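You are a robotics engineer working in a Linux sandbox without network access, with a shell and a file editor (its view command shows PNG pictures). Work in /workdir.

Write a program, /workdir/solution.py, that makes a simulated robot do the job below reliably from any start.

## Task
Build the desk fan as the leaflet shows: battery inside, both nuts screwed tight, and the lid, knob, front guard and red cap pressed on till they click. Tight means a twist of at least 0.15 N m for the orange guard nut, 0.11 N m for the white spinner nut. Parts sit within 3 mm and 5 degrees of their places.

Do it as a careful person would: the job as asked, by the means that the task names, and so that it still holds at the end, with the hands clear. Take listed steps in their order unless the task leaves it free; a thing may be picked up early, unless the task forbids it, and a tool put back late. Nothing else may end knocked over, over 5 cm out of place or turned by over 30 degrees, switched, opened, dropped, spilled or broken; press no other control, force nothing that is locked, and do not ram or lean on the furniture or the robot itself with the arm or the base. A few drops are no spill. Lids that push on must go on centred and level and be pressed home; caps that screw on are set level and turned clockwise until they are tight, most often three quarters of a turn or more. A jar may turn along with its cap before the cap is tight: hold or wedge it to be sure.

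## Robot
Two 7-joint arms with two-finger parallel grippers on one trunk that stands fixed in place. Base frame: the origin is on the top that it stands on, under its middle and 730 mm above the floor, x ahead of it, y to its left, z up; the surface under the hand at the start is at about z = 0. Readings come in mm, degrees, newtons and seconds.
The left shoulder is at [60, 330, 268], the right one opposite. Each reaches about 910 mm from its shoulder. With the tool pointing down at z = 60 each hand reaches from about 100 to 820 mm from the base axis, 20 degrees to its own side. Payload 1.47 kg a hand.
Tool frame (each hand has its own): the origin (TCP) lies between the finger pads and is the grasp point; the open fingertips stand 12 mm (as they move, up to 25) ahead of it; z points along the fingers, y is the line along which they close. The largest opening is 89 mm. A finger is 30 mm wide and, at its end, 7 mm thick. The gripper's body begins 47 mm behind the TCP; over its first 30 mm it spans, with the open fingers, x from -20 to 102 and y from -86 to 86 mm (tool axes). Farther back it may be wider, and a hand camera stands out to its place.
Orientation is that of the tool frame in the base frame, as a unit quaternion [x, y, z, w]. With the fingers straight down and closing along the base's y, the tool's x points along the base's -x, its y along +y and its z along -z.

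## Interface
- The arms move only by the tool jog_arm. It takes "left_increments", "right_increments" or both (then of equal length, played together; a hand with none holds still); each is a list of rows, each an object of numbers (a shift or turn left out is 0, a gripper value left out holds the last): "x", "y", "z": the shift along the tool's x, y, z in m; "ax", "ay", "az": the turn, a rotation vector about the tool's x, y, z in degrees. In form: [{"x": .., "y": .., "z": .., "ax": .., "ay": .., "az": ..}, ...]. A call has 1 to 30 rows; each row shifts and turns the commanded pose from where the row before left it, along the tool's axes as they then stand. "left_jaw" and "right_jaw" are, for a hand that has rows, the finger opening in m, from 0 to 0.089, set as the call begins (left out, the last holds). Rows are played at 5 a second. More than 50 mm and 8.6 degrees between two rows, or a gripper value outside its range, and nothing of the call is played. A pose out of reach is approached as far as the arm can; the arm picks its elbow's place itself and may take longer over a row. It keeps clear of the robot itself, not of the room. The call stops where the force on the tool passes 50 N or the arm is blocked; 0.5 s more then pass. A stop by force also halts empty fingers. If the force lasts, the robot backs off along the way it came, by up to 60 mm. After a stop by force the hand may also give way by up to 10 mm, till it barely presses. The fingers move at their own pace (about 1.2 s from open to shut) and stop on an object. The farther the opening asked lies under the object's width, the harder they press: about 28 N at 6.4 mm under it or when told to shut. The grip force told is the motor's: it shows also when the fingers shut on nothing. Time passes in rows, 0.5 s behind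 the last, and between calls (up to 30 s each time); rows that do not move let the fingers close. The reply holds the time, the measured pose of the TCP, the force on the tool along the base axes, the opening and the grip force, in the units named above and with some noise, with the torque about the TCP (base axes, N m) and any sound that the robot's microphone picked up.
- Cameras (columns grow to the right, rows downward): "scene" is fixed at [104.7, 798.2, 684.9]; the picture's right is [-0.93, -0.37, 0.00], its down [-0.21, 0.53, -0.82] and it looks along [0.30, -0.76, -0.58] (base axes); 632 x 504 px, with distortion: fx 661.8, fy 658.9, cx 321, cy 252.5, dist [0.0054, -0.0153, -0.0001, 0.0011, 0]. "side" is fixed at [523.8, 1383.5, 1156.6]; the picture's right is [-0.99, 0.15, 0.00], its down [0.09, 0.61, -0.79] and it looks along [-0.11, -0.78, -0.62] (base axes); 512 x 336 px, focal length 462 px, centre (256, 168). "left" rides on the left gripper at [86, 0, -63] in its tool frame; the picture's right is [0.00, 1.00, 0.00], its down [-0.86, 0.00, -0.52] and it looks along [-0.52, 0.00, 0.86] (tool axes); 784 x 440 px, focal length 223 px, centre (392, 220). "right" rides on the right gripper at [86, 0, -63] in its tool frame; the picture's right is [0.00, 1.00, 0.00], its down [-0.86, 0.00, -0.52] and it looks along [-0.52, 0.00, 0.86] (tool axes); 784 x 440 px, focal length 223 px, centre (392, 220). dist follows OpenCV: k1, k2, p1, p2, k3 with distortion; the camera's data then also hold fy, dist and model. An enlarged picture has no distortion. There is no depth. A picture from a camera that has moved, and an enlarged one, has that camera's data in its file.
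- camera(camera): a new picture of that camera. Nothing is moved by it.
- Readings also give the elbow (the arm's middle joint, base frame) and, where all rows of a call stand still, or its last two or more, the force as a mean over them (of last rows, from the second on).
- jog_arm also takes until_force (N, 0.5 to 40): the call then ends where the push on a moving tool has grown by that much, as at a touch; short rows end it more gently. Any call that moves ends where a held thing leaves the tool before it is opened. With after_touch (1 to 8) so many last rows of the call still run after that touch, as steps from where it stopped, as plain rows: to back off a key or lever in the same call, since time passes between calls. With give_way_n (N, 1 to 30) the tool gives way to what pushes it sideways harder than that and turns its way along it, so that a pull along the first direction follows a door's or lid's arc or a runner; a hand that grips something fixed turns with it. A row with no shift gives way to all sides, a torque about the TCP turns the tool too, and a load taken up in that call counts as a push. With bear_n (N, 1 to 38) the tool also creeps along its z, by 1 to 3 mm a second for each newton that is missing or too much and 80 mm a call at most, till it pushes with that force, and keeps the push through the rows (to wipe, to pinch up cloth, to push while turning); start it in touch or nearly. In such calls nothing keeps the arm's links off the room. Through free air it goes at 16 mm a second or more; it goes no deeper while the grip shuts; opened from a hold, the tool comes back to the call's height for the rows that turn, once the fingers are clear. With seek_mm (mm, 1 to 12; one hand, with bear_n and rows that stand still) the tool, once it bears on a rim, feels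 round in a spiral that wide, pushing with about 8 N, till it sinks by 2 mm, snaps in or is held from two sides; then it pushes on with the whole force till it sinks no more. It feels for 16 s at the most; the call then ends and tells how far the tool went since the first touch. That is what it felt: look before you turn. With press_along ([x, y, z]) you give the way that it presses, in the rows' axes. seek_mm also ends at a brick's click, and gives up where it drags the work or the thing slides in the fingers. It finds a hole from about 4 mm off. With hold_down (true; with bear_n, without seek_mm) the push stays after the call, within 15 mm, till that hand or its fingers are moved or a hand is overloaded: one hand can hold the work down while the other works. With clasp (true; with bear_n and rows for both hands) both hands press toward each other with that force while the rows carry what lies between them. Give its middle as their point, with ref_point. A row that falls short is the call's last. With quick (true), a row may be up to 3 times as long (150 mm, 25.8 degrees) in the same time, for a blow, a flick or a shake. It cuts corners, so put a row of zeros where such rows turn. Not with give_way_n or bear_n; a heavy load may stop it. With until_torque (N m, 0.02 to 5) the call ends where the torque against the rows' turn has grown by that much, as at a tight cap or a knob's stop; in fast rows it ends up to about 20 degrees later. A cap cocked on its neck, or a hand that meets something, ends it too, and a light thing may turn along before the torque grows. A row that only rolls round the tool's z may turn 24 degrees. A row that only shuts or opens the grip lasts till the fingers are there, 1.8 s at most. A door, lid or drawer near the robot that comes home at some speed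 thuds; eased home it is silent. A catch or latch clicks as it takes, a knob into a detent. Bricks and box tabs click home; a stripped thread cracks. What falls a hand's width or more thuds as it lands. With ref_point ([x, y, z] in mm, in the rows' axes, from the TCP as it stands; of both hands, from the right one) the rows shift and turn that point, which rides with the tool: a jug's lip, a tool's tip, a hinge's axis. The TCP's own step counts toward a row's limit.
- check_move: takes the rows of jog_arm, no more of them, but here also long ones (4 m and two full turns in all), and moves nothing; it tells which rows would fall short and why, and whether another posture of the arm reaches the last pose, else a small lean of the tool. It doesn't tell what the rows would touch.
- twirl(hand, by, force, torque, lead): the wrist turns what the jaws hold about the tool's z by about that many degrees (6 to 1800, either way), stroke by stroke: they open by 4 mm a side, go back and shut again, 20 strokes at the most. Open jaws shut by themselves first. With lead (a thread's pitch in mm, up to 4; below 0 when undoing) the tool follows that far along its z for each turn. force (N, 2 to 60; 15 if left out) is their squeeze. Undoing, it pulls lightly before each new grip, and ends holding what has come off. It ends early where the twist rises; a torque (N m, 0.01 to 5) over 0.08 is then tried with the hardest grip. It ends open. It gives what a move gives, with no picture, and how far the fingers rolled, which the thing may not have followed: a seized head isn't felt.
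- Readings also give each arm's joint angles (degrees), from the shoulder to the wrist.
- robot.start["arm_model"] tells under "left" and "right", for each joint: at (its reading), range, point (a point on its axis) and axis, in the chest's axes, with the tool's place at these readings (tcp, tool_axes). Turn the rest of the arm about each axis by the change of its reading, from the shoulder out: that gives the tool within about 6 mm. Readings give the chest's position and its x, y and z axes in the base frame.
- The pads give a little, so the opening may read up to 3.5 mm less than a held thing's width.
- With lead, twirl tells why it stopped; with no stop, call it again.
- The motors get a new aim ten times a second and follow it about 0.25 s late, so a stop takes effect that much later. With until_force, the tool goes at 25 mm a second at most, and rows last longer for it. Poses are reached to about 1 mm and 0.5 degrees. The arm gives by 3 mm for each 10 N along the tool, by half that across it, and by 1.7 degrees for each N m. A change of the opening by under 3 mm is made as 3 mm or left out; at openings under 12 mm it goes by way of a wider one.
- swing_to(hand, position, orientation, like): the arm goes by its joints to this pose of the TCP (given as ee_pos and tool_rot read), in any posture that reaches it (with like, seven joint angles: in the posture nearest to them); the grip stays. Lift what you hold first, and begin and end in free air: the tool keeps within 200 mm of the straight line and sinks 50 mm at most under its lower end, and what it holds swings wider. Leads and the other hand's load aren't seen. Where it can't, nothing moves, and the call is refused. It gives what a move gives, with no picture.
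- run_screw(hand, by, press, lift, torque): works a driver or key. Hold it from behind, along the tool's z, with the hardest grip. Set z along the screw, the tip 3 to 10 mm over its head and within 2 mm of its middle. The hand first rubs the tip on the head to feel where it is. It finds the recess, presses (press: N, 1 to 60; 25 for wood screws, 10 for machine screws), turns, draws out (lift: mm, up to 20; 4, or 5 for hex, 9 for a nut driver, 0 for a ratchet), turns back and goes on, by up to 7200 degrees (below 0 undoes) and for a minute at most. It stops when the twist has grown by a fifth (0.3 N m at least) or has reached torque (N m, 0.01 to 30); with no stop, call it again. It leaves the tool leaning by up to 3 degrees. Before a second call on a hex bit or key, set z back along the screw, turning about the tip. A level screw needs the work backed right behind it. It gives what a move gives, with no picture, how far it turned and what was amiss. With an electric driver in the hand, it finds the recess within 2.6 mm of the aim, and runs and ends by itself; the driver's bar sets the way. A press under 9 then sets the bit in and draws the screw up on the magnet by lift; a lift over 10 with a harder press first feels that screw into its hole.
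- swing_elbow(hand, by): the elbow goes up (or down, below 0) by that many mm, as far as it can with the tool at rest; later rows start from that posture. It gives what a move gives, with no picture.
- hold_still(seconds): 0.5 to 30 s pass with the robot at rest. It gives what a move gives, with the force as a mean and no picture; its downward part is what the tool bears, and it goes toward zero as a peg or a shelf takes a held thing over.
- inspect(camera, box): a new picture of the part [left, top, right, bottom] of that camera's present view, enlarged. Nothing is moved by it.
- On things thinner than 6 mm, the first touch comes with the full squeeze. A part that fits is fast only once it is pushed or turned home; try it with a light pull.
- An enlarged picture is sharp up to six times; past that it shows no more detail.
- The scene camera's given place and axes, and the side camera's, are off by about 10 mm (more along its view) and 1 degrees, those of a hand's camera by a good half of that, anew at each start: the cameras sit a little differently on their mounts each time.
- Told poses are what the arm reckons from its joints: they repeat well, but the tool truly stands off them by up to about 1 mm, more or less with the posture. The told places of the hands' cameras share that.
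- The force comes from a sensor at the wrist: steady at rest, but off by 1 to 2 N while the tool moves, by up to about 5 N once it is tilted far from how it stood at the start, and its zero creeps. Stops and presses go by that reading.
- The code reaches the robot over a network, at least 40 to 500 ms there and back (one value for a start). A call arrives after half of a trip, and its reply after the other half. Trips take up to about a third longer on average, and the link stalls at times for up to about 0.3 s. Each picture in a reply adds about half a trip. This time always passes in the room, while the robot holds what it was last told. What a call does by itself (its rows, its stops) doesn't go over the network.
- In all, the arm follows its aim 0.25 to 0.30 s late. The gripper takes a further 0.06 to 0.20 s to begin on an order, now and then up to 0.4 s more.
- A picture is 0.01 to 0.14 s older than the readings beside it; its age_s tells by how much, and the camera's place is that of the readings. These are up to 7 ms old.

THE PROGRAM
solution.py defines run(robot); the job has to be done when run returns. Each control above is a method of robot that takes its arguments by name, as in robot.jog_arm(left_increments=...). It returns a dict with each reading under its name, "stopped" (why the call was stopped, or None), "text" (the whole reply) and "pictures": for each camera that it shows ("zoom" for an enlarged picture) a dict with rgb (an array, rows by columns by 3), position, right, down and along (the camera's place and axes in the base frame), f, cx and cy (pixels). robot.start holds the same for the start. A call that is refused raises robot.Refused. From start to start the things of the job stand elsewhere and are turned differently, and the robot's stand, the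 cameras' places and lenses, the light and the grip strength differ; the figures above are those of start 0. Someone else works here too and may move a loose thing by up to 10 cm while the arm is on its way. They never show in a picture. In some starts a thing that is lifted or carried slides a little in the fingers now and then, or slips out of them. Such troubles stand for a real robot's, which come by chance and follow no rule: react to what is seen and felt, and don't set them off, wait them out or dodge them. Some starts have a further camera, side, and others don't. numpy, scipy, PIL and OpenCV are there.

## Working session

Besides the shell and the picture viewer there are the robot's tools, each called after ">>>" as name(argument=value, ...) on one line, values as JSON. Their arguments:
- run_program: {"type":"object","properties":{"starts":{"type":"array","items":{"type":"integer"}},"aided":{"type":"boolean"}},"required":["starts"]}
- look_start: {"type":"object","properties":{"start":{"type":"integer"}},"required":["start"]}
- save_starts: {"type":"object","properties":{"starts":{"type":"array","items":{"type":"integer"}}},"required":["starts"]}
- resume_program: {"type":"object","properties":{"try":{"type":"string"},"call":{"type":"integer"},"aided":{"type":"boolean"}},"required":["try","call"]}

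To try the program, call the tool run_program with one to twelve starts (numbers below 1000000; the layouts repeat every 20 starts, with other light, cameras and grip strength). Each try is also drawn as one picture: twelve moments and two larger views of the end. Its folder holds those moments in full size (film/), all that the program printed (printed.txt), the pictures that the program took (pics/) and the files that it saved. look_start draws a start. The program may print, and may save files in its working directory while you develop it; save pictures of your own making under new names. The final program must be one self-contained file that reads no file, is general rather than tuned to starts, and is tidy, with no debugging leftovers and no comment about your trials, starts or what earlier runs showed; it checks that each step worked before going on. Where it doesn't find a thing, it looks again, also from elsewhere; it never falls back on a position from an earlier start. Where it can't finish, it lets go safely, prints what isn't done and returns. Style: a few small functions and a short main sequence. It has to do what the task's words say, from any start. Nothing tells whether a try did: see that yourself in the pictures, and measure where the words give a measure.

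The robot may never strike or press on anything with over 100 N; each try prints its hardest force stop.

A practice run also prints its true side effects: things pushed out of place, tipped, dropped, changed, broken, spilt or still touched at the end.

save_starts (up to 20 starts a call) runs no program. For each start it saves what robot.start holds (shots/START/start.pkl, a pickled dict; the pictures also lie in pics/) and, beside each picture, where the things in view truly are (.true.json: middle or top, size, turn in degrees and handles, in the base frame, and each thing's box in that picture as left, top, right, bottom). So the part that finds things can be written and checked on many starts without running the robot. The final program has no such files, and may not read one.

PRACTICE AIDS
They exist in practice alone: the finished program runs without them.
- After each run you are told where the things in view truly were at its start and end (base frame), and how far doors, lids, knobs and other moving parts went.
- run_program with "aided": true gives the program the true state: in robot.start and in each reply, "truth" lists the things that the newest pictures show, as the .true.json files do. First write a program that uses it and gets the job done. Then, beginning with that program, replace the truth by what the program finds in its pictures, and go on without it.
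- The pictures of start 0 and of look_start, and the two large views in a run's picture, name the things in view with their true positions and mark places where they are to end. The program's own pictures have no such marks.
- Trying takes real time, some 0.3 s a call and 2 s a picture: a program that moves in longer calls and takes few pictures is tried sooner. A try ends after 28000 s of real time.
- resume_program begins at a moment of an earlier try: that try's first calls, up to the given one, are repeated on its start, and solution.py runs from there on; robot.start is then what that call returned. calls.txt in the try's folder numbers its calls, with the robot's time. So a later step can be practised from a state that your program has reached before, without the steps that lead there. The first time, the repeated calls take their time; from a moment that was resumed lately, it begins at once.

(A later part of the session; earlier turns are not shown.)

```bash
cd /workdir && cat src/e_work.py
```

```text
# ---------------------------------------------------------------- the work

# The ways in which a part may have moved, the likelier first: as it lies, and in the tool's axes as it is held.
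LYING = FLAT, LEVEL, FREE = [(6, 6, 0, 0, 0, 6), (6, 6, 6, 0, 0, 6), (6, 6, 6, 8, 8, 6)]
HELD = [(0, 3, 0, 0, 0, 3), (0, 3, 6, 0, 0, 3), LEVEL, FREE]
# Where the hand looks from (x and y from the base, and turn), and where it looks (half depth, half width, height, by outline).
LOOKOUTS = [(0, 0, 0), (0, 200, 0), (15, 200, 180), (15, 0, 180), (0, -120, 0), (15, -120, 180)]
SEARCHES = [(200, 480, TRAY_Z, False), (160, 90, 37, True), (200, 480, 40, False),
            (170, 170, 105, False), (170, 170, 150, False), (170, 170, 190, False), (320, 680, 0, False)]
# The tray's rim and the plane in front of the leaflet's stand, as seen from the base.
LEAFLET = 215
SURROUNDINGS = np.r_[rect(300, 760, 4, at=(30, 0), n=80, trim=0)[:, 0], [(LEAFLET, y, 100) for y in range(-500, 600, 10)]]


class Unfinished(Exception):
    """The job cannot go on."""


def around(radius, n):
    return [frame((radius * np.cos(a), radius * np.sin(a), 0)) for a in np.arange(n) * 4 * np.pi / n]


def best_fit(view, part, guesses, slack, reach=4.):
    return max((fit([view], part, guess, slack, reach)[:2] for guess in guesses), key=lambda found: found[1], default=(None, 0))


def explain(view, part, guess, holder=None):
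    """The least change to a pose that explains a picture, and how well the picture can be explained at all."""
    fits = []
    for reach in (4, 10):
        fits += [(rank, *fit([view], part, raised(guess, -sunk), slack, reach, holder)[:2])
                 for rank, slack in enumerate(LYING if holder is None else HELD) for sunk in ((0, 4, 8) if rank == 1 else (0,))]
        fits = [found for found in fits if found[1][2, 3] > TRAY_Z - 9]
        best = max((found[2] for found in fits), default=0)
        if best > .85:
            break
    return min(fits, key=lambda found: (found[2] < best - .15, found[0], -found[2]), default=(0, guess))[1], best


def label_shows(view, battery):
    x, y = np.meshgrid(np.arange(-26, 26, .5), np.arange(-12, 12, .5))
    face = view.sample(view.project(apply(battery, np.dstack([x, y, x * 0 + BATTERY.height])))[0])
    return abs(np.diff(face[..., 0])).mean() > .025 * face[..., 1].mean()


def identify(view, part, guess):
    """The first of a part's postures that explains a picture about as well as any, and its pose."""
    guesses = upright(guess), upright(explain(view, part, guess)[0])
    turned = lambda lying: [guess @ frame(yaw=yaw) for guess in guesses for yaw in range(0, lying.period or 1, 20)]
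    fits = [(lying, *best_fit(view, lying, turned(lying), LEVEL, 6)) for lying in POSTURES[part]]
    lying, pose, _ = next(found for found in fits if found[2] > max(other[2] for other in fits) - .1)
    return FLIPPED_BATTERY if lying is BATTERY and not label_shows(view, pose) else lying, pose


def glimpse_base(view, middle, half):
    """The base as a camera sees it whose place is only roughly known."""
    guesses = [guess for z in (-12, TRAY_Z, 20) for guess in spot(view, BASE, middle, half, z, count=1)]
    pose, matched = best_fit(view, BASE, guesses, (5, 5, 15, 0, 0, 3), 8)
    return pose if matched > .4 else None


class Bench:
    """The two hands, and what is known of the fan and its parts."""

    def __init__(self, robot):
        self.hands = [Hand(robot, 'left'), Hand(robot, 'right')]
        self.hand, self.held = self.hands[1], None
        self.base, self.places, self.homes, self.fitted = frame((330, 0, TRAY_Z)), {}, {}, []

    def use(self, hand):
        if hand is not self.hand:
            self.hand.park()
        self.hand = hand

    def turn_to(self, part):
        """Use the nearer arm, unless the part lies right at its foot."""
        distance = lambda hand: norm(self.places[part.name][:2, 3] - hand.shoulder)
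        self.use(min(self.hands, key=lambda hand: (distance(hand) < 135, distance(hand))))

    def seat(self, part):
        return self.base @ frame(part.seat[:3], part.seat[3])

    def seated(self, part, above):
        pose = self.places[part.name]
        error = (pose - self.seat(part))[:3, 3]
        return norm(error[:2]) < 6 and -4 < error[2] + part.radius * np.radians(tilt_of(pose)) < above + 3

    # Finding things

    def lookouts(self):
        for x, y, yaw in LOOKOUTS:
            self.hand.travel(tool(self.base[:3, 3] + (x, y * self.hand.sign, 285), yaw))
            yield self.hand.look()

    def calibrate(self, base):
        """See the base from all sides, from far and near, to learn how the camera truly sits on the hand."""
        hand, views, rough = self.hand, [], []
        for x, y, z, yaw in ((-15, 70, 270, 0), (-15, -70, 270, 0), (-60, 0, 160, 90), (15, -70, 270, 180), (15, 70, 270, 180), (-60, 0, 160, 270)):
            hand.travel(tool((base[0, 3] + x, base[1, 3] + y * hand.sign, z), yaw * hand.sign))
            views.append(hand.look(BASE, base, 35))
            if z == TRAVEL_Z:
                rough.append((glimpse_base(views[-1], base[:2, 3], 45), views[-1].camera[:3, :3]))
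                if rough[-1][0] is None:
                    return False
        base = np.mean([seen for seen, _ in rough], 0)
        base = frame([*base[:2, 3], TRAY_Z], yaw_of(base))
        shift = frame(np.mean([(base - seen)[:3, 3] @ axes for seen, axes in rough], 0))
        for view in views:
            view.camera = view.camera @ shift
        base, matched, nudge = fit(views, BASE, base, FLAT, camera_slack=(5, 5, 5, 1, 1, 1))
        if matched > .6:
            self.base, hand.mount = base, hand.mount @ shift @ nudge
        return matched > .6

    def survey(self):
        for hand in self.hands:
            self.use(hand)
            glimpses = (glimpse_base(view, (350, 0), (130, 400)) for view in self.lookouts())
            if not any(self.calibrate(base) for base in glimpses if base is not None):
                raise Unfinished('the base was not found')
        for part in PARTS:
            self.find(part)
        self.homes = dict(self.places)

    def visible(self, part, pose):
        """Only the battery's top shows once it is down in its bay."""
        sunk = part is BATTERY and norm((pose - self.seat(part))[:2, 3]) < 15 and pose[2, 3] < 26
        return SUNK_BATTERY if sunk else part

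    def measure(self, part, guess, holder=None):
        """A part's pose in a new picture."""
        part = self.visible(part, guess)
        pose, matched = explain(self.hand.look(part, guess), part, guess, holder)
        if matched < .65:
            raise Setback(f'the {part.name} is not where it was expected')
        self.places[part.name] = pose
        return pose

    def examine(self, part, guess):
        """How well a part shows near a guess, its posture and its pose. Off the tray, a second picture from aside gives its height."""
        hand, lying, pose = self.hand, self.visible(part, guess), guess
        plausible = lambda: norm((pose - guess)[:3, 3]) < 45 and (inv(self.base) @ pose)[0, 3] < LEAFLET - 15
        view = hand.look(lying, guess, 15)
        if lying in POSTURES:
            lying, pose = identify(view, lying, guess)
        pose, matched = explain(view, lying, pose)
        if matched > .65 and plausible() and (pose[2, 3] > TRAY_Z + 8 or SHUT_BASE.shape(*(inv(self.base) @ pose)[:2, 3])):
            hand.rise()
            views, aside = [hand.look(lying, pose)], frame((0, 60 * hand.sign, 0))
            hand.move(aside @ hand.pose)
            views.append(hand.look(lying, pose, 25))
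            hand.move(inv(aside) @ hand.pose)
            pose, matched, _ = fit(views, lying, pose, FREE, 10)
        return matched * plausible(), lying, pose

    def guesses(self, part):
        """Where a part was last, then what looks like it on the tray, on top of the fan and on the table."""
        if part.name in self.places:
            yield self.places[part.name]
        for view in self.lookouts():
            for depth, width, z, outline in SEARCHES:
                yield from spot(view, part, self.base[:2, 3] + (200 - depth, 0), (depth, width), z, outline)

    def find(self, part):
        """Take the first sure sighting of a part, else the best one. Returns its posture."""
        best = .65, None, None
        for guess in self.guesses(part):
            best = max(best, self.examine(part, guess), key=lambda sighting: sighting[0])
            if best[0] > part.sure:
                break
        if best[1] is None:
            raise Unfinished(f'the {part.name} was not found')
        _, lying, self.places[part.name] = best
        return lying

    def sight(self, anchor):
        """Correct the fan's place by one of its parts."""
        seat = self.seat(anchor)
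        pose, matched = best_fit(self.hand.look(anchor, seat, 18), anchor, [shift @ seat for shift in around(0, 1) + around(7, 7)], FLAT)
        if matched < .38:
            for guess in spot(self.hand.look(), anchor, seat[:2, 3], 130, seat[2, 3], count=1):
                pose, matched = best_fit(self.hand.look(anchor, guess), anchor, [guess, guess @ frame(yaw=180)], FLAT)
        if matched < .38:
            raise Setback(f'the {anchor.name} is not where it was expected')
        self.base = pose if anchor.name == 'base' else frame((pose - seat)[:3, 3]) @ self.base

    # Picking up and putting down

    def obstacles(self, but):
        things = [(part, self.seat(part) if part is BASE or part in self.fitted else self.places[part.name])
                  for part in [BASE] + PARTS if part.name != but.name]
        return np.concatenate([apply(self.base, SURROUNDINGS), *(ring(65, 200, at=hand.shoulder)[:, 0] for hand in self.hands),
                               *(apply(pose, np.concatenate([*part.edges, *part.bulk])[:, 0]) for part, pose in things)])

    def merit(self, part, pose, obstacles):
        room = clearance(pose, part.width + 14, obstacles)
        return 3 * min(room, 3) + min(room, 15) + min(room, 40) / 10 - self.hand.strain(pose)

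    def best_grasp(self, part, leans=(0, -8, 8, -15, 15, -24, 24)):
        """The pose of the tool in the part's frame that leaves the most room, there and at the seat."""
        obstacles, place = self.obstacles(part), self.places[part.name]
        grasps = [frame(yaw=yaw + part.turn) @ pinch(part, (0, side, part.tips + max(15 * np.sin(np.radians(abs(lean))) - 1.5, 0)), lean)
                  for lean in leans for yaw in range(0, 360, part.period or 15) for side in {part.offset, -part.offset}]
        seats = [self.seat(part) @ frame(yaw=yaw) for yaw in range(0, 360, part.period or 90)]
        return max(grasps, key=lambda grasp: self.merit(part, place @ grasp, obstacles)
                   + max(self.merit(part, seat @ grasp, obstacles) for seat in seats) / (2 if part.period else 5))

    def reach_for(self, part, grasp):
        """Bring the open fingers round a part, checking its place on the way."""
        hand, planned = self.hand, self.places[part.name]
        place = self.measure(part, planned)
        if norm((place - planned)[:3, 3]) > 8:
            raise Setback(f'the {part.name} has moved')
        hand.align(backed(place @ grasp, part.height - part.tips + 8))
        if hand.feel(place @ grasp):
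            raise Setback(f'the fingers met something beside the {part.name}')
        if norm((self.measure(part, place) - place)[:3, 3]) > 3:
            raise Setback(f'the {part.name} has moved')

    def pick(self, part):
        hand, grasp = self.hand, self.best_grasp(part)
        hand.travel(backed(self.places[part.name] @ grasp, 45), jaw=part.width + 14)
        self.reach_for(part, grasp)
        place = self.places[part.name]
        if place[2, 3] < TRAY_Z + 3:
            self.homes[part.name] = upright(place)
        hand.take(part)
        if hand.move(backed(hand.pose, 30), step=5, until_force=4.5):
            hand.feel(place @ grasp)
            raise Setback(f'the {part.name} is caught')
        self.held = inv(backed(hand.pose, -30)) @ place
        self.check_hold(part)

    def check_hold(self, part):
        hand = self.hand
        if not hand.holds(part):
            raise Setback(f'the {part.name} slipped out of the fingers')
        pose = self.measure(part, hand.pose @ self.held, hand.pose)
        self.held = inv(hand.pose) @ pose

    def let_go(self, part):
        hand, self.held = self.hand, None
        hand.grip(max(hand.width, part.width + part.slack))
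        if hand.xyz[2] < TRAVEL_Z - 25:
            hand.move(backed(hand.pose, 25), step=10, settle=0)
            hand.move(backed(hand.pose, 20), jaw=part.width + 14)

    def put_down(self, part):
        """Set what the hand may still hold on the part's place on the tray, and draw back."""
        if self.held is not None:
            self.places[part.name] = home = self.homes[part.name]
            if self.hand.width > max(part.width - 8, 2):
                self.hand.travel(raised(home @ inv(self.held), 25))
                self.hand.feel(raised(home @ inv(self.held), -4))
        self.let_go(part)

    def make_room(self):
        """If the fingers cannot get at the battery's sides, take it by its ends and set it aside."""
        obstacles, place = self.obstacles(BATTERY), self.places[BATTERY.name]
        grasp = self.best_grasp(BATTERY)
        room = lambda pose: clearance(pose @ grasp, BATTERY.width + 14, obstacles)
        if room(place) < 1 and not self.seated(BATTERY, 20):
            self.pick(ENDWISE_BATTERY)
            spots = [shift @ frame((*place[:2, 3], TRAY_Z), yaw_of(place)) for radius in (20, 35, 50) for shift in around(radius, 15)]
            self.homes[BATTERY.name] = max(spots, key=lambda pose: min(room(pose), 10, clearance(pose @ inv(self.held), 84, obstacles)))
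            self.put_down(ENDWISE_BATTERY)

    def free_spot(self, part):
        """A place on the table past the tray's end where the hand has room to lean towards and away from its shoulder."""
        hand, obstacles = self.hand, self.obstacles(part)
        grid = [(x, y * hand.sign, -TRAY_Z) for x in range(-70, 170, 20) for y in (460, 485, 510)]
        spots = [frame(xyz, hand.heading(frame(xyz)) + yaw) for xyz in apply(self.base, grid) for yaw in range(130, 231, 25)]
        return max(spots, key=lambda spot: sum(self.merit(part, spot @ pinch(part, (0, 0, 10), lean), obstacles) for lean in (-30, 0, 60)))

    def stand_up(self, part):
        """Carry a part that has fallen over to a free spot, and tip it there by quarter turns."""
        hand, spot = self.hand, self.free_spot(part)
        self.pick(part)
        self.homes[part.name] = spot @ frame(yaw=-yaw_of(inv(self.held) @ FINGERS_DOWN))
        self.put_down(part)
        for before, after in part.quarters:
            grasp = pinch(part, (after - 12, 0, 9.5), -30)
            tipped = spot @ frame((0, 0, after), tilt=(0, 90)) @ raised(grasp, -before)
            hand.move(raised(spot @ grasp, 12))
            hand.feel(spot @ grasp)
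            hand.take(part)
            hand.move(raised(spot @ grasp, 15))
            hand.move(raised(tipped, 15))
            hand.feel(raised(tipped, -2))
            hand.grip(part.width + 14)
        hand.move(spot @ pinch(part, (0, 0, 60), 0))
        hand.lift_elbow()

    # Fitting

    def set_on(self, part):
        """Lower the held part onto its seat; where it lands on a rim, lift it a little and try close by."""
        hand, obstacles = self.hand, self.obstacles(part)
        turn = max((frame(yaw=yaw) for yaw in range(0, 360, part.period or 15)),
                   key=lambda turn: self.merit(part, self.seat(part) @ turn @ inv(self.held), obstacles))
        goal = lambda above: raised(self.seat(part) @ turn @ inv(self.held), above)
        hand.travel(goal(TRAVEL_Z - goal(0)[2, 3]))
        self.check_hold(part)
        self.sight(part.onto)
        hand.move(goal(part.entry + 12))
        self.check_hold(part)
        above = part.entry
        for shift in around(0, 1) + around(.9, 5) + around(1.9, 7):
            hand.align(shift @ goal(above + 3), self.held[:3, 3])
            hand.feel(shift @ goal(part.lowest))
            self.check_hold(part)
            if self.seated(part, part.rest):
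                return
            pose = self.places[part.name]
            above = min(pose[2, 3] + part.radius * np.radians(tilt_of(pose)) - self.seat(part)[2, 3], part.entry + 2)
            hand.move(raised(hand.pose, above + 3 - (pose - self.seat(part))[2, 3]), step=5)
        raise Setback(f'the {part.name} did not go onto its seat')

    def press(self, part):
        """Press on the part's top with shut fingers."""
        hand = self.hand
        top = apply(self.places[part.name], (0, 0, part.height + fingertip(0)))
        obstacles = self.obstacles(part)
        top = max((tool(top, yaw) for yaw in range(0, 360, 15)), key=lambda pose: self.merit(part, pose, obstacles))
        hand.grip(0)
        (hand.move if norm((top - hand.pose)[:2, 3]) < 40 else hand.travel)(raised(top, 25))
        hand.align(raised(top, 8))
        hand.feel(raised(top, -6))
        hand.press()
        hand.move(raised(top, 30), jaw=part.width + 14)

    def tighten(self, part):
        hand, grasp = self.hand, self.best_grasp(part, leans=[0])
        above = raised(self.places[part.name] @ grasp, 45)
        (hand.move if norm((above - hand.pose)[:2, 3]) < 40 else hand.travel)(above, jaw=part.width + 14)
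        self.reach_for(part, grasp)
        for _ in range(4):
            stopped = hand.read(hand.call('twirl', hand=hand.side, by=1080, lead=1., torque=part.torque))['stopped']
            if stopped:
                break
        hand.move(raised(hand.pose, 45))
        self.measure(part, self.seat(part))
        if 'the torque asked for' not in (stopped or '') or not self.seated(part, 0):
            raise Setback(f'the {part.name} did not come tight')

    def place(self, part):
        self.turn_to(part)
        if part is BATTERY:
            self.make_room()
        self.pick(part)
        self.set_on(part)
        self.let_go(part)
        self.measure(part, upright(self.places[part.name]))
        if not self.seated(part, part.rest):
            raise Setback(f'the {part.name} does not sit right')

    def recover(self, part):
        """Free the hand, find out anew where the part and its neighbours are, and stand it up if it has fallen over."""
        self.put_down(part)
        self.hand.lift_elbow()
        lying = self.find(part)
        for loose in PARTS[PARTS.index(part) + 1:]:
            if norm((self.places[loose.name] - self.places[part.name])[:3, 3]) < loose.radius + part.radius + 50:
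                with suppress(Unfinished):
                    self.find(loose)
        if lying.quarters:
            self.turn_to(part)
            self.stand_up(lying)
            if self.find(part).quarters:
                raise Setback(f'the {part.name} does not stand upright')
        if norm((self.places[part.name] - self.seat(part))[:2, 3]) < 20:
            self.hand.rise()
            self.sight(BASE if part in (BATTERY, LID) else SHUT_BASE)

    def build(self, part):
        heard = lambda: sum(hand.clicks for hand in self.hands)
        before = heard()
        clicked = lambda: part.clicks and heard() > before
        for attempt in range(8):
            try:
                if attempt:
                    self.recover(part)
                if not self.seated(part, part.rest):
                    self.place(part)
                if part.torque:
                    self.tighten(part)
                if part.clicks and not clicked():
                    self.press(part)
                if clicked() or not part.clicks:
                    return
            except Setback:
                if clicked():
                    return self.let_go(part)
        self.put_down(part)
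        raise Unfinished(f'the {part.name} could not be fitted')


def run(robot):
    bench = Bench(robot)
    try:
        bench.survey()
        for part in PARTS:
            bench.build(part)
            bench.fitted.append(part)
    except (Unfinished, Setback) as why:
        print(f'Not done: {", ".join(part.name for part in PARTS if part not in bench.fitted)}, because {why}.')
    with suppress(Setback):
        bench.hand.park()
```

```bash
cd /workdir && cat sm.sh sm2.sh rl.sh; cat src/y_inject.py; sed -n 1,112p src/z_debug.py; ls runs runs/032* | head -80
```

```text
#!/bin/bash
# sm.sh RUN : clicks, nuts, setbacks of each try
for d in /workdir/runs/$1_*; do
echo "== $(basename $d): clicks $(grep -c 'heard:.*snap' $d/log.txt) tight $(grep -c 'twirl.*torque asked' $d/log.txt) thuds $(grep -c 'thud' $d/log.txt) $(cat $d/printed.txt | head -3)"
awk '/=====/{p=1} p' $d/log.txt | grep -E "SETBACK|REFUSED|crack|RIGHT|INJECT|FOUND" | grep -v "injected drop" | sed -e 's/SETBACK //; s/; the comm.*//; s/tilt \[0. 0.\]//; s/ yaw [-0-9.]*//; s/  */ /g; s/ [0-9]*s\]/]/; s/\[[^]]*\] rel. seat//; s/\(\.[0-9]\)[0-9]/\1/g' | cut -c1-130
done
#!/bin/bash
# sm2.sh RUN : injected drops, where the part truly was, and what followed
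python3 - $1 <<'PY'
import glob,re,sys
for d in sorted(glob.glob('/workdir/runs/'+sys.argv[1]+'_*')):
    print('\n==',d[-7:],open(d+'/printed.txt').read().strip()[-60:],end='')
    last='';want=None;n=0
    for l in open(d+'/log.txt'):
        c=l[1:l.find(' ',4) if l[4]!=' ' else 4].strip()
        if 'INJECT' in l:
            m=re.search(r'INJECT ([a-z ]+?) +\[.*seat \[(.*)\]',l); want=m[1]; n=0
            print(f'\n {c} {want} at',[round(float(x)) for x in m[2].split()],end='')
        elif want and re.search(r'fit '+want+r'.* T \[',l):
            print(' T',re.search(r' T (.*)',l)[1].replace('.0',''),end=':'); want=None
        elif 'SETBACK' in l and 'injected' not in l:
            n+=1
            if n<5: print(f' [{c}]',re.sub(r'the (battery|lid|knob|spinner nut|red cap|guard nut|blade|front guard|rear guard)|stopped in row \d+ \(\w+ hand\):|;.*','',l.split('SETBACK')[1]).strip()[:34].replace('is not where it was expected','missing').replace('the fingers met something beside','met'),end='')
        elif 'RIGHTED' in l: print(' RIGHTED',l.split()[-1],end='')
print()
PY
#!/bin/bash
# rl.sh RUN : compact full log
d=$(ls -d /workdir/runs/$1* | head -1)
sed -e "s/jog_a //; s/left_jaw/jaw/; s/right_jaw/jaw/; s/stopped in row/row/; s/ (left hand)//; s/ (right hand)//; s/'//g; s/ M \[[^]]*\]//; s/  */ /g; s/tilt \[0. 0.\]//; s/{until_force: /{u/" $d/log.txt | grep -v -E "CHECKP" | awk -v n=${2:-0} -v m=${3:-9999} '{split(substr($0,2),a," "); c=a[1]+0; if (c>=n && c<=m) print}' | cut -c1-${4:-170}

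# ---- practice only: let each part fall once, somewhere on its way
import random
_INJ = {'done': set(), 'plan': None, 'rnd': None}
_set_on, _move = Bench.set_on, Hand.move
def _set_on2(b, part):
    rnd = _INJ['rnd'] = _INJ['rnd'] or random.Random(int(abs(b.base[0, 3]) * 1000) + SEED)
    if part.name not in _INJ['done'] and part in INJECT:
        _INJ['done'].add(part.name)
        _INJ['plan'] = [rnd.choice([0, 0, 1, 1, 2, 2, 2]), rnd.random(), part]
    try: _set_on(b, part)
    finally: _INJ['plan'] = None
def _move2(h, goal, *a, **k):
    plan = _INJ['plan']
    if not plan or norm(goal[:3, 3] - h.xyz) < 12: return _move(h, goal, *a, **k)
    plan[0] -= 1
    if plan[0] >= 0: return _move(h, goal, *a, **k)
    _INJ['plan'] = None
    s, part = plan[1], plan[2]
    turn = h.wrist(goal) - h.wrist(h.pose) + h.heading(goal) - h.heading(h.pose)
    def at(s):
        T = frame(yaw=turn * s) @ h0; T[:3, 3] = h0[:3, 3] * (1 - s) + goal[:3, 3] * s; return T
    h0 = h.pose.copy(); d = norm(goal[:3, 3] - h.xyz)
    _move(h, at(s), settle=0)
    log('INJECT', part.name, h.xyz, 'rel. seat', (h.pose - _INJ['bench'].seat(part))[:3, 3])
    with suppress(Setback): _move(h, at(min(s + 70 / d, 1)), jaw=part.width + 9)
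    h.grip(part.width + 9); h.width = 0
    raise Setback('injected drop')
def _set_on3(b, part): _INJ['bench'] = b; _set_on2(b, part)
Bench.set_on, Hand.move = _set_on3, _move2
INJECT, SEED = [BATTERY, LID, KNOB, SPINNER, CAP], 2


# ================================================================ DEBUG (not in the final build)
import pickle, time as _time
np.set_printoptions(precision=2, suppress=True, linewidth=220)
_LOG = open('log.txt', 'w')
_N = {'call': 0, 'pic': 0, 'clock': 0}
def log(*a):
    print(f"[{_N['call']:3d} {_N['clock']:5.0f}s]", *a, file=_LOG, flush=True)
def ps(T):
    r = Rotation.from_matrix((T @ inv(frame(yaw=yaw_of(T))))[:3, :3]).as_rotvec(degrees=True)
    return f"{T[:3, 3]} yaw {yaw_of(T):.1f} tilt {r[:2]}"
class _Robot:
    def __init__(s, r): s._r = r; s.start = r.start; s.Refused = r.Refused
    def __getattr__(s, name):
        f = getattr(s._r, name)
        def call(**k):
            _N['call'] += 1
            try: rep = f(**k)
            except s._r.Refused as e:
                log('REFUSED', name, e); raise
            if 'clock' in rep:
                _N['clock'] = rep['clock']
                side = k.get('hand') or ('left' if 'left_increments' in k else 'right')
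                std = ('clock', 'left_', 'right_', 'chest', 'left joints', 'right joints')
                extra = [l for l in rep['text'].split('\n') if not l.startswith(std) and l != rep['stopped']]
                opts = {a: (round(b, 4) if isinstance(b, float) else b) for a, b in k.items() if 'increments' not in a}
                T = np.eye(4); T[:3, :3] = Rotation.from_quat(rep[side + '_tool_rot']).as_matrix()
                log(name[:5], side[0], opts or '', '->', rep[side + '_ee_pos'], f"y{yaw_of(T @ FINGERS_DOWN):.1f} t{tilt_of(T @ FINGERS_DOWN):.1f} j {[round(rep[side + '_joint angles'][i]) for i in (1, 3, 6)]} el {[round(e) for e in rep[side + '_elbow']]}", 'w', rep[side + '_grip_width'], rep[side + '_grip_force'],
                    'F', rep[side + '_wrist_force'], 'M', rep[side + '_torque'], (rep['stopped'] or '').replace('the force on the tool changed by as much as was asked', 'TOUCH').split('; the commanded')[0], extra or '')
            if rep.get('truth'): _N['truth'] = rep['truth']
            return rep
        return call
_NOTES = []
def note(v, part, guess, pose, q, kind, **more):
    im = np.ascontiguousarray(v.rgb[:, :, ::-1].astype(np.uint8))
    pts, target, across, found = trace(v, part, pose, .7, np.eye(4))
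    if len(pts):
        uv, sc = v.project(apply(pose, pts))
        ok = found & (abs(((uv - target) * across).sum(1) / sc) < .5)
        for (u, w), o in zip(uv, ok): cv2.circle(im, (int(u * 8), int(w * 8)), 12, (0, 255, 0) if o else (255, 0, 255), -1, cv2.LINE_AA, 3)
    name = part.name
    cv2.imwrite(f"c{_N['call']:03d}_{name.replace(' ', '')}.jpg", im, [cv2.IMWRITE_JPEG_QUALITY, 80])
    key = {'red cap': 'red centre', 'base': 'fan base', 'battery': 'battery pack', 'lid': 'battery lid'}.get(name, name)
    tr = [(t['centre'], t['yaw'], t['tilt']) for t in _N.get('truth', []) if key in t['name']]
    log("  ", kind, name, len(part.quarters) or '', ps(pose), f'q {q:.2f}', 'moved', pose[:3, 3] - guess[:3, 3], *(['T', *tr[0]] if tr else []))
    _NOTES.append(dict(call=_N['call'], kind=kind, part=name, quarters=len(part.quarters), sunk=part is SUNK_BATTERY, shut=part is SHUT_BASE, guess=guess, pose=pose, q=q, truth=tr[0] if tr else None, **more))
    pickle.dump(_NOTES, open('notes.pkl', 'wb'))
def _after(owner, name):
    def deco(hook):
        old = owner[name] if isinstance(owner, dict) else getattr(owner, name)
        def new(*a, **k):
            r = old(*a, **k); hook(r, *a, **k); return r
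        owner.__setitem__(name, new) if isinstance(owner, dict) else setattr(owner, name, new)
    return deco
_CAMS = {}
@_after(Hand, 'look')
def _(v, self, *a, **k):
    _CAMS[_N['call']] = (self.side, v.camera, self.pose.copy(), self.width)
    pickle.dump(_CAMS, open('cams.pkl', 'wb'))
@_after(globals(), 'explain')
def _(r, v, part, guess, holder=None): note(v, part, guess, r[0], r[1], 'fit' if holder is None else 'held')
@_after(globals(), 'best_fit')
def _(r, v, part, guesses, slack, reach=4.):
    if slack is FLAT: note(v, part, guesses[0], r[0], r[1], 'sight')
    if slack is LEVEL: log('   posture', part.name, len(part.quarters), ps(r[0]), f'q {r[1]:.2f}')
@_after(globals(), 'fit')
def _(r, views, part, *a, **k):
    if len(views) > 1: log('confirm' if len(views) == 2 else 'calibrated', part.name, ps(r[0]), f'q {r[1]:.2f}')
@_after(Bench, 'seated')
def _(r, b, part, above): log('seat', (b.places[part.name] - b.seat(part))[:3, 3], round(tilt_of(b.places[part.name]), 1))
@_after(Bench, 'best_grasp')
def _(g, b, part, **k): log('grasp', ps(b.places[part.name] @ g @ FINGERS_DOWN), 'room', round(clearance(b.places[part.name] @ g, part.width + 14, b.obstacles(part)), 1))
@_after(Bench, 'find')
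def _(r, b, part): log('FOUND', part.name, len(r.quarters), ps(b.places[part.name]))
@_after(Bench, 'stand_up')
def _(r, b, part): log('RIGHTED', part.name, len(part.quarters))
def _setback(self, why): log('setback', why); _N['why'] = why
Setback.__init__ = _setback
_STATE = None
def checkpoint(b, recovering=False):
    st = dict(base=b.base, places=b.places, homes=b.homes, fitted=[p.name for p in b.fitted], active=b.hands.index(b.hand), held=b.held, recovering=recovering,
              hands=[(h.told_mount, h.mount, {k: (v if k != 'rgb' else v.shape) for k, v in h.lens.items() if k in ('rgb', 'f', 'cx', 'cy')}) for h in b.hands], call=_N['call'])
    pickle.dump(st, open(f"state_{_N['call']}.pkl", 'wb'))
    log('CHECKPOINT', _N['call'])
_init, _survey, _build, _recover = Bench.__init__, Bench.survey, Bench.build, Bench.recover
def _init2(b, robot):
    if not _STATE: return _init(b, robot)
    import base64
    st = pickle.loads(base64.b64decode(_STATE))
    b.hands = []
    rep = robot._r.hold_still(seconds=.5); _N['call'] = st['call'] + 1
    for side, (told, mount, lens) in zip(('left', 'right'), st['hands']):
        h = Hand.__new__(Hand); h.robot, h.side, h.sign, h.clicks = robot, side, 1 if side == 'left' else -1, 0
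        h.shoulder = SHOULDER * (1, h.sign); h.read(rep); h.told_mount, h.mount, h.lens = told, mount, dict(lens, rgb=np.zeros(lens['rgb'], np.uint8)); b.hands.append(h)
    b.base, b.hand, b.held = st['base'], b.hands[st['active']], st.get('held')
    b.places, b.homes, _N['recovering'] = st['places'], st['homes'], st.get('recovering')
    b.fitted = [p for p in PARTS if p.name in st.get('fitted', [])]
def _build2(b, part):
    if part in b.fitted: return
    checkpoint(b); log('=====', part.name)
    if _N.pop('recovering', None):
        with suppress(Setback): _recover(b, part)
    _build(b, part)
def _recover2(b, part):
    log('SETBACK', _N.pop('why', 'no click')); checkpoint(b, True); _recover(b, part)
Bench.__init__, Bench.survey, Bench.build, Bench.recover = _init2, lambda b: _STATE or _survey(b), _build2, _recover2
_run = run
def run(robot):
    t = _time.time()
    try: _run(_Robot(robot))
    finally: log('END real', round(_time.time() - t))
runs:
002_start0
003_start0
004_start0
005_start0
005_start1
005_start13
005_start16
005_start3
005_start4
005_start5
005_start8
006_start0
007_start0
008_start0
009_start0
010_start0
011_start0
012_start0
013_start0
014_start0
015_start0
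016_start0
017_start0
018_start0
019_start0
020_start1
020_start2
020_start3
021_start2
021_start4
021_start5
022_start20
022_start21
022_start22
022_start23
022_start24
022_start25
022_start26
022_start27
022_start28
022_start29
022_start30
022_start31
023_start20
023_start22
023_start24
023_start25
023_start27
023_start31
024_start20
024_start22
025_start32
025_start33
025_start34
025_start35
025_start36
025_start37
025_start38
025_start39
025_start41
025_start43
025_start46
025_start48
026_start22
027_start20
028_start22
029_start22
030_start20
030_start21
030_start23
030_start24
031_start20
031_start21
031_start22
031_start23
031_start24
031_start25
031_start26
031_start27
```

```bash
cd /workdir && ./sm2.sh 032; grep -n -E "confirm battery|FOUND battery|seat |SETBACK|INJECT" runs/032_start*/log.txt | awk -F: '{print}' | grep -B1 -A2 "confirm battery" | cut -c1-150 | head -80
```

```text
== start21 
 79 battery at [136, 114, 218] T [407, 23, 23] 21 90: RIGHTED 1
 177 lid at [0, 0, 116] T [270, -80, 44] -90 0:
 225 knob at [3, -167, 132] T [271, -323, 13] -96 0: [235] missing
 428 spinner nut at [1, 3, 61] T [399, -102, 170] 18 0: [508] the held thing left the tool
 566 red cap at [0, -3, 78] T [276, 39, 13] 84 0:
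== start22 ont guard, red cap, because the battery could not be fitted.
 85 battery at [0, 4, 115] T [274, -31, 29] -90 25: [121] met [146] is caught [164] met [189] is caught
== start23 guard, red cap, because the spinner nut could not be fitted. [73] missing
 123 battery at [0, -1, 178] T [276, 14, 23] -91 0: [146] met [167] met
 198 lid at [-1, -1, 110] T [276, 14, 44] -90 0:
 249 knob at [1, 0, 142] T [276, -60, 48] -90 0:
 400 spinner nut at [-7, -7, 61] T [448, -13, 124] 174 150: [504] met [519] met [614] is caught [629] met
== start24 arm was blocked; the commanded pose is now the measured one.
 102 battery at [0, 1, 214] T [221, 19, 23] 90 0:
 136 lid at [0, 0, 106] T [221, 20, 44] -90 0:
 404 knob at [0, 3, 175] T [221, -55, 48] -44 0:
 554 spinner nut at [46, -117, 114] T [417, -177, 17] -124 86: [566] has moved [576] has moved [593] has moved [626] the arm was blocked
== start26 guard, red cap, because the spinner nut could not be fitted.
 88 battery at [0, 4, 180] T [271, -32, 36] -71 21: [114] has moved
 171 lid at [0, -2, 104] T [272, -28, 44] -90 0:
 238 knob at [1, -172, 93] T [270, -276, 13] -95 0:
 434 spinner nut at [5, -1, 114] T [356, -50, 124] -46 150: [573] missing [592] met [605] missing [730] has moved
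== start28 ont guard, red cap, because the battery could not be fitted.
 85 battery at [0, 4, 178] T [217, -78, 30] -90 26: [114] has moved [135] met [154] met [169] has moved
== start29 guard, red cap, because the spinner nut could not be fitted. [73] missing
 98 battery at [160, 89, 255] T [384, 99, 23] -4 90: RIGHTED 1
 175 lid at [2, -174, 162] T [229, -156, 14] -90 0:
 240 knob at [14, -128, 230] T [264, -234, 13] -80 0:
 425 spinner nut at [10, -18, 115] T [338, -39, 122] 45 180: [470] met [486] met [502] met [518] met
== start30 
 88 battery at [0, 4, 111] T [221, 22, 23] -90 0: [114] met [131] met [148] met
 174 lid at [2, -169, 237] T [226, -136, 14] -89 0:
 238 knob at [2, -10, 231] T [230, -261, 17] -173 87: RIGHTED 1 [271] does not stand upright RIGHTED 2
 467 spinner nut at [63, -158, 115] T [443, -132, 15] -21 180: RIGHTED 2
 673 red cap at [5, 4, 63] T [353, -2, 202] -48 0:
== start31 guard, red cap, because the spinner nut could not be fitted.
 87 battery at [0, 3, 176] T [265, -72, 37] 156 157:
 173 lid at [1, -2, 235] T [272, -77, 44] -91 0:
 224 knob at [8, -161, 204] T [289, -307, 17] -77 87: RIGHTED 1
 426 spinner nut at [21, -42, 114] T [389, -150, 125] -20 90: [552] met [570] met [925] missing [1044] missing
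== start32 ont guard, red cap, because the battery could not be fitted.
 81 battery at [14, 14, 255] T [223, 22, 39] -112 68: [184] the force on the tool passed its l [299] has moved [313] the force on the tool passed its l [364] the force on the tool passed its l
runs/032_start22/log.txt:98:[ 87   173s] SETBACK injected drop
runs/032_start22/log.txt:113:[100   192s] confirm battery [274.14 -33.05  28.56] yaw 89.3 tilt [-10.78  -4.66] q 0.77
runs/032_start22/log.txt:132:[108   211s] confirm battery [272.24 -30.46  22.33] yaw 89.6 tilt [-1.66  8.18] q 0.96
runs/032_start22/log.txt:133:[108   211s] FOUND battery 0 [272.24 -30.46  22.33] yaw 89.6 tilt [-1.66  8.18]
runs/032_start22/log.txt:137:[110   211s] seat [ 1.96 -0.68  8.83] 8.3
--
runs/032_start22/log.txt:153:[121   241s] SETBACK the fingers met something beside the battery
runs/032_start22/log.txt:163:[131   254s] confirm battery [278.19 -29.76  20.68] yaw 90.2 tilt [  0.99 -25.47] q 0.99
runs/032_start22/log.txt:164:[131   254s] FOUND battery 0 [278.19 -29.76  20.68] yaw 90.2 tilt [  0.99 -25.47]
runs/032_start22/log.txt:169:[134   255s] seat [ 8.09 -0.37  7.18] 25.5
--
runs/032_start22/log.txt:186:[146   279s] SETBACK the battery is caught
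runs/032_start22/log.txt:196:[156   291s] confirm battery [275.09 -29.99  19.55] yaw 89.7 tilt [  1.17 -27.69] q 1.00
runs/032_start22/log.txt:197:[156   291s] FOUND battery 0 [275.09 -29.99  19.55] yaw 89.7 tilt [  1.17 -27.69]
runs/032_start22/log.txt:201:[158   291s] seat [ 4.86 -0.51  6.05] 27.7
--
runs/032_start22/log.txt:212:[164   303s] SETBACK the fingers met something beside the battery
runs/032_start22/log.txt:222:[174   316s] confirm battery [275.31 -29.81  19.8 ] yaw 89.7 tilt [  1.09 -26.1 ] q 1.00
runs/032_start22/log.txt:223:[174   316s] FOUND battery 0 [275.31 -29.81  19.8 ] yaw 89.7 tilt [  1.09 -26.1 ]
runs/032_start22/log.txt:227:[176   316s] seat [ 5.05 -0.38  6.3 ] 26.1
--
runs/032_start22/log.txt:245:[189   339s] SETBACK the battery is caught
runs/032_start22/log.txt:255:[199   351s] confirm battery [274.49 -31.29  24.74] yaw 91.2 tilt [ -1.4  -19.92] q 0.99
runs/032_start22/log.txt:256:[199   351s] FOUND battery 0 [274.49 -31.29  24.74] yaw 91.2 tilt [ -1.4  -19.92]
runs/032_start22/log.txt:260:[201   351s] seat [ 4.24 -1.46 11.24] 20.0
--
runs/032_start22/log.txt:270:[206   362s] SETBACK the fingers met something beside the battery
runs/032_start22/log.txt:280:[216   374s] confirm battery [274.   -31.29  25.22] yaw 91.7 tilt [ -3.43 -16.02] q 0.96
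runs/032_start22/log.txt:281:[216   374s] FOUND battery 0 [274.   -31.29  25.22] yaw 91.7 tilt [ -3.43 -16.02]
runs/032_start22/log.txt:285:[218   374s] seat [ 3.58 -1.77 11.72] 16.4
--
runs/032_start22/log.txt:299:[227   391s] SETBACK the fingers met something beside the battery
runs/032_start22/log.txt:309:[237   404s] confirm battery [274.39 -31.4   25.48] yaw 91.3 tilt [ -2.1  -18.21] q 1.00
runs/032_start22/log.txt:310:[237   404s] FOUND battery 0 [274.39 -31.4   25.48] yaw 91.3 tilt [ -2.1  -18.21]
runs/032_start22/log.txt:314:[239   404s] seat [ 4.32 -1.9  11.98] 18.3
--
runs/032_start23/log.txt:152:[125   324s] SETBACK injected drop
runs/032_start23/log.txt:167:[138   350s] confirm battery [273.69  14.17  21.09] yaw 89.9 tilt [3.58 1.42] q 1.00
runs/032_start23/log.txt:168:[138   350s] FOUND battery 0 [273.69  14.17  21.09] yaw 89.9 tilt [3.58 1.42]
runs/032_start23/log.txt:172:[140   350s] seat [-0.81 -0.61  7.59] 3.8
--
runs/032_start23/log.txt:183:[146   368s] SETBACK the fingers met something beside the battery
runs/032_start23/log.txt:193:[156   386s] confirm battery [274.75  15.41  12.94] yaw 90.1 tilt [-11.07   0.38] q 0.95
runs/032_start23/log.txt:194:[156   386s] FOUND battery 0 [274.75  15.41  12.94] yaw 90.1 tilt [-11.07   0.38]
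runs/032_start23/log.txt:198:[158   386s] seat [ 0.45  0.28 -0.56] 11.1
--
runs/032_start23/log.txt:212:[167   408s] SETBACK the fingers met something beside the battery
runs/032_start23/log.txt:222:[177   426s] confirm battery [275.03  14.23  14.45] yaw 89.6 tilt [-5.26  0.22] q 0.98
runs/032_start23/log.txt:223:[177   426s] FOUND battery 0 [275.03  14.23  14.45] yaw 89.6 tilt [-5.26  0.22]
runs/032_start23/log.txt:227:[179   426s] seat [ 0.41 -0.32  0.95] 5.3
--
runs/032_start24/log.txt:117:[104   211s] SETBACK injected drop
runs/032_start24/log.txt:132:[117   230s] confirm battery [221.53  19.08  12.56] yaw 90.1 tilt [ 1.55 -1.01] q 0.99
runs/032_start24/log.txt:133:[117   230s] FOUND battery 0 [221.53  19.08  12.56] yaw 90.1 tilt [ 1.55 -1.01]
runs/032_start24/log.txt:137:[119   230s] seat [ 0.79 -0.39 -0.94] 1.9
--
runs/032_start26/log.txt:101:[ 90   202s] SETBACK injected drop
runs/032_start26/log.txt:116:[103   224s] confirm battery [270.54 -35.72  28.13] yaw 108.2 tilt [-20.71  -0.79] q 1.00
runs/032_start26/log.txt:117:[103   224s] FOUND battery 0 [270.54 -35.72  28.13] yaw 108.2 tilt [-20.71  -0.79]
runs/032_start26/log.txt:121:[105   224s] seat [-1.49 -7.06 14.63] 20.7
runs/032_start26/log.txt:134:[114   253s] SETBACK the battery has moved
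runs/032_start26/log.txt:144:[124   268s] confirm battery [270.6  -35.49  29.26] yaw 108.3 tilt [-23.24  -2.1 ] q 0.97
runs/032_start26/log.txt:145:[124   268s] FOUND battery 0 [270.6  -35.49  29.26] yaw 108.3 tilt [-23.24  -2.1 ]
runs/032_start26/log.txt:149:[126   268s] seat [-0.64 -7.49 15.76] 23.3
--
runs/032_start28/log.txt:98:[ 87   191s] SETBACK injected drop
runs/032_start28/log.txt:113:[100   213s] confirm battery [214.81 -79.73  22.18] yaw 89.7 tilt [-1.83  7.72] q 0.97
runs/032_start28/log.txt:114:[100   213s] FOUND battery 0 [214.81 -79.73  22.18] yaw 89.7 tilt [-1.83  7.72]
runs/032_start28/log.txt:118:[102   213s] seat [-6.9  -1.2   8.68] 7.9
runs/032_start28/log.txt:134:[114   246s] SETBACK the battery has moved
runs/032_start28/log.txt:144:[124   261s] confirm battery [213.17 -79.26  19.41] yaw 89.0 tilt [-3.73 27.39] q 0.97
runs/032_start28/log.txt:145:[124   261s] FOUND battery 0 [213.17 -79.26  19.41] yaw 89.0 tilt [-3.73 27.39]
runs/032_start28/log.txt:149:[126   261s] seat [-9.26 -1.41  5.91] 27.6
--
runs/032_start28/log.txt:163:[135   284s] SETBACK the fingers met something beside the battery
runs/032_start28/log.txt:173:[145   299s] confirm battery [214.89 -79.7   24.62] yaw 90.1 tilt [-3.69 24.51] q 0.96
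runs/032_start28/log.txt:174:[145   299s] FOUND battery 0 [214.89 -79.7   24.62] yaw 90.1 tilt [-3.69 24.51]
runs/032_start28/log.txt:178:[147   299s] seat [-7.55 -1.88 11.12] 24.8
--
runs/032_start28/log.txt:190:[154   314s] SETBACK the fingers met something beside the battery
```

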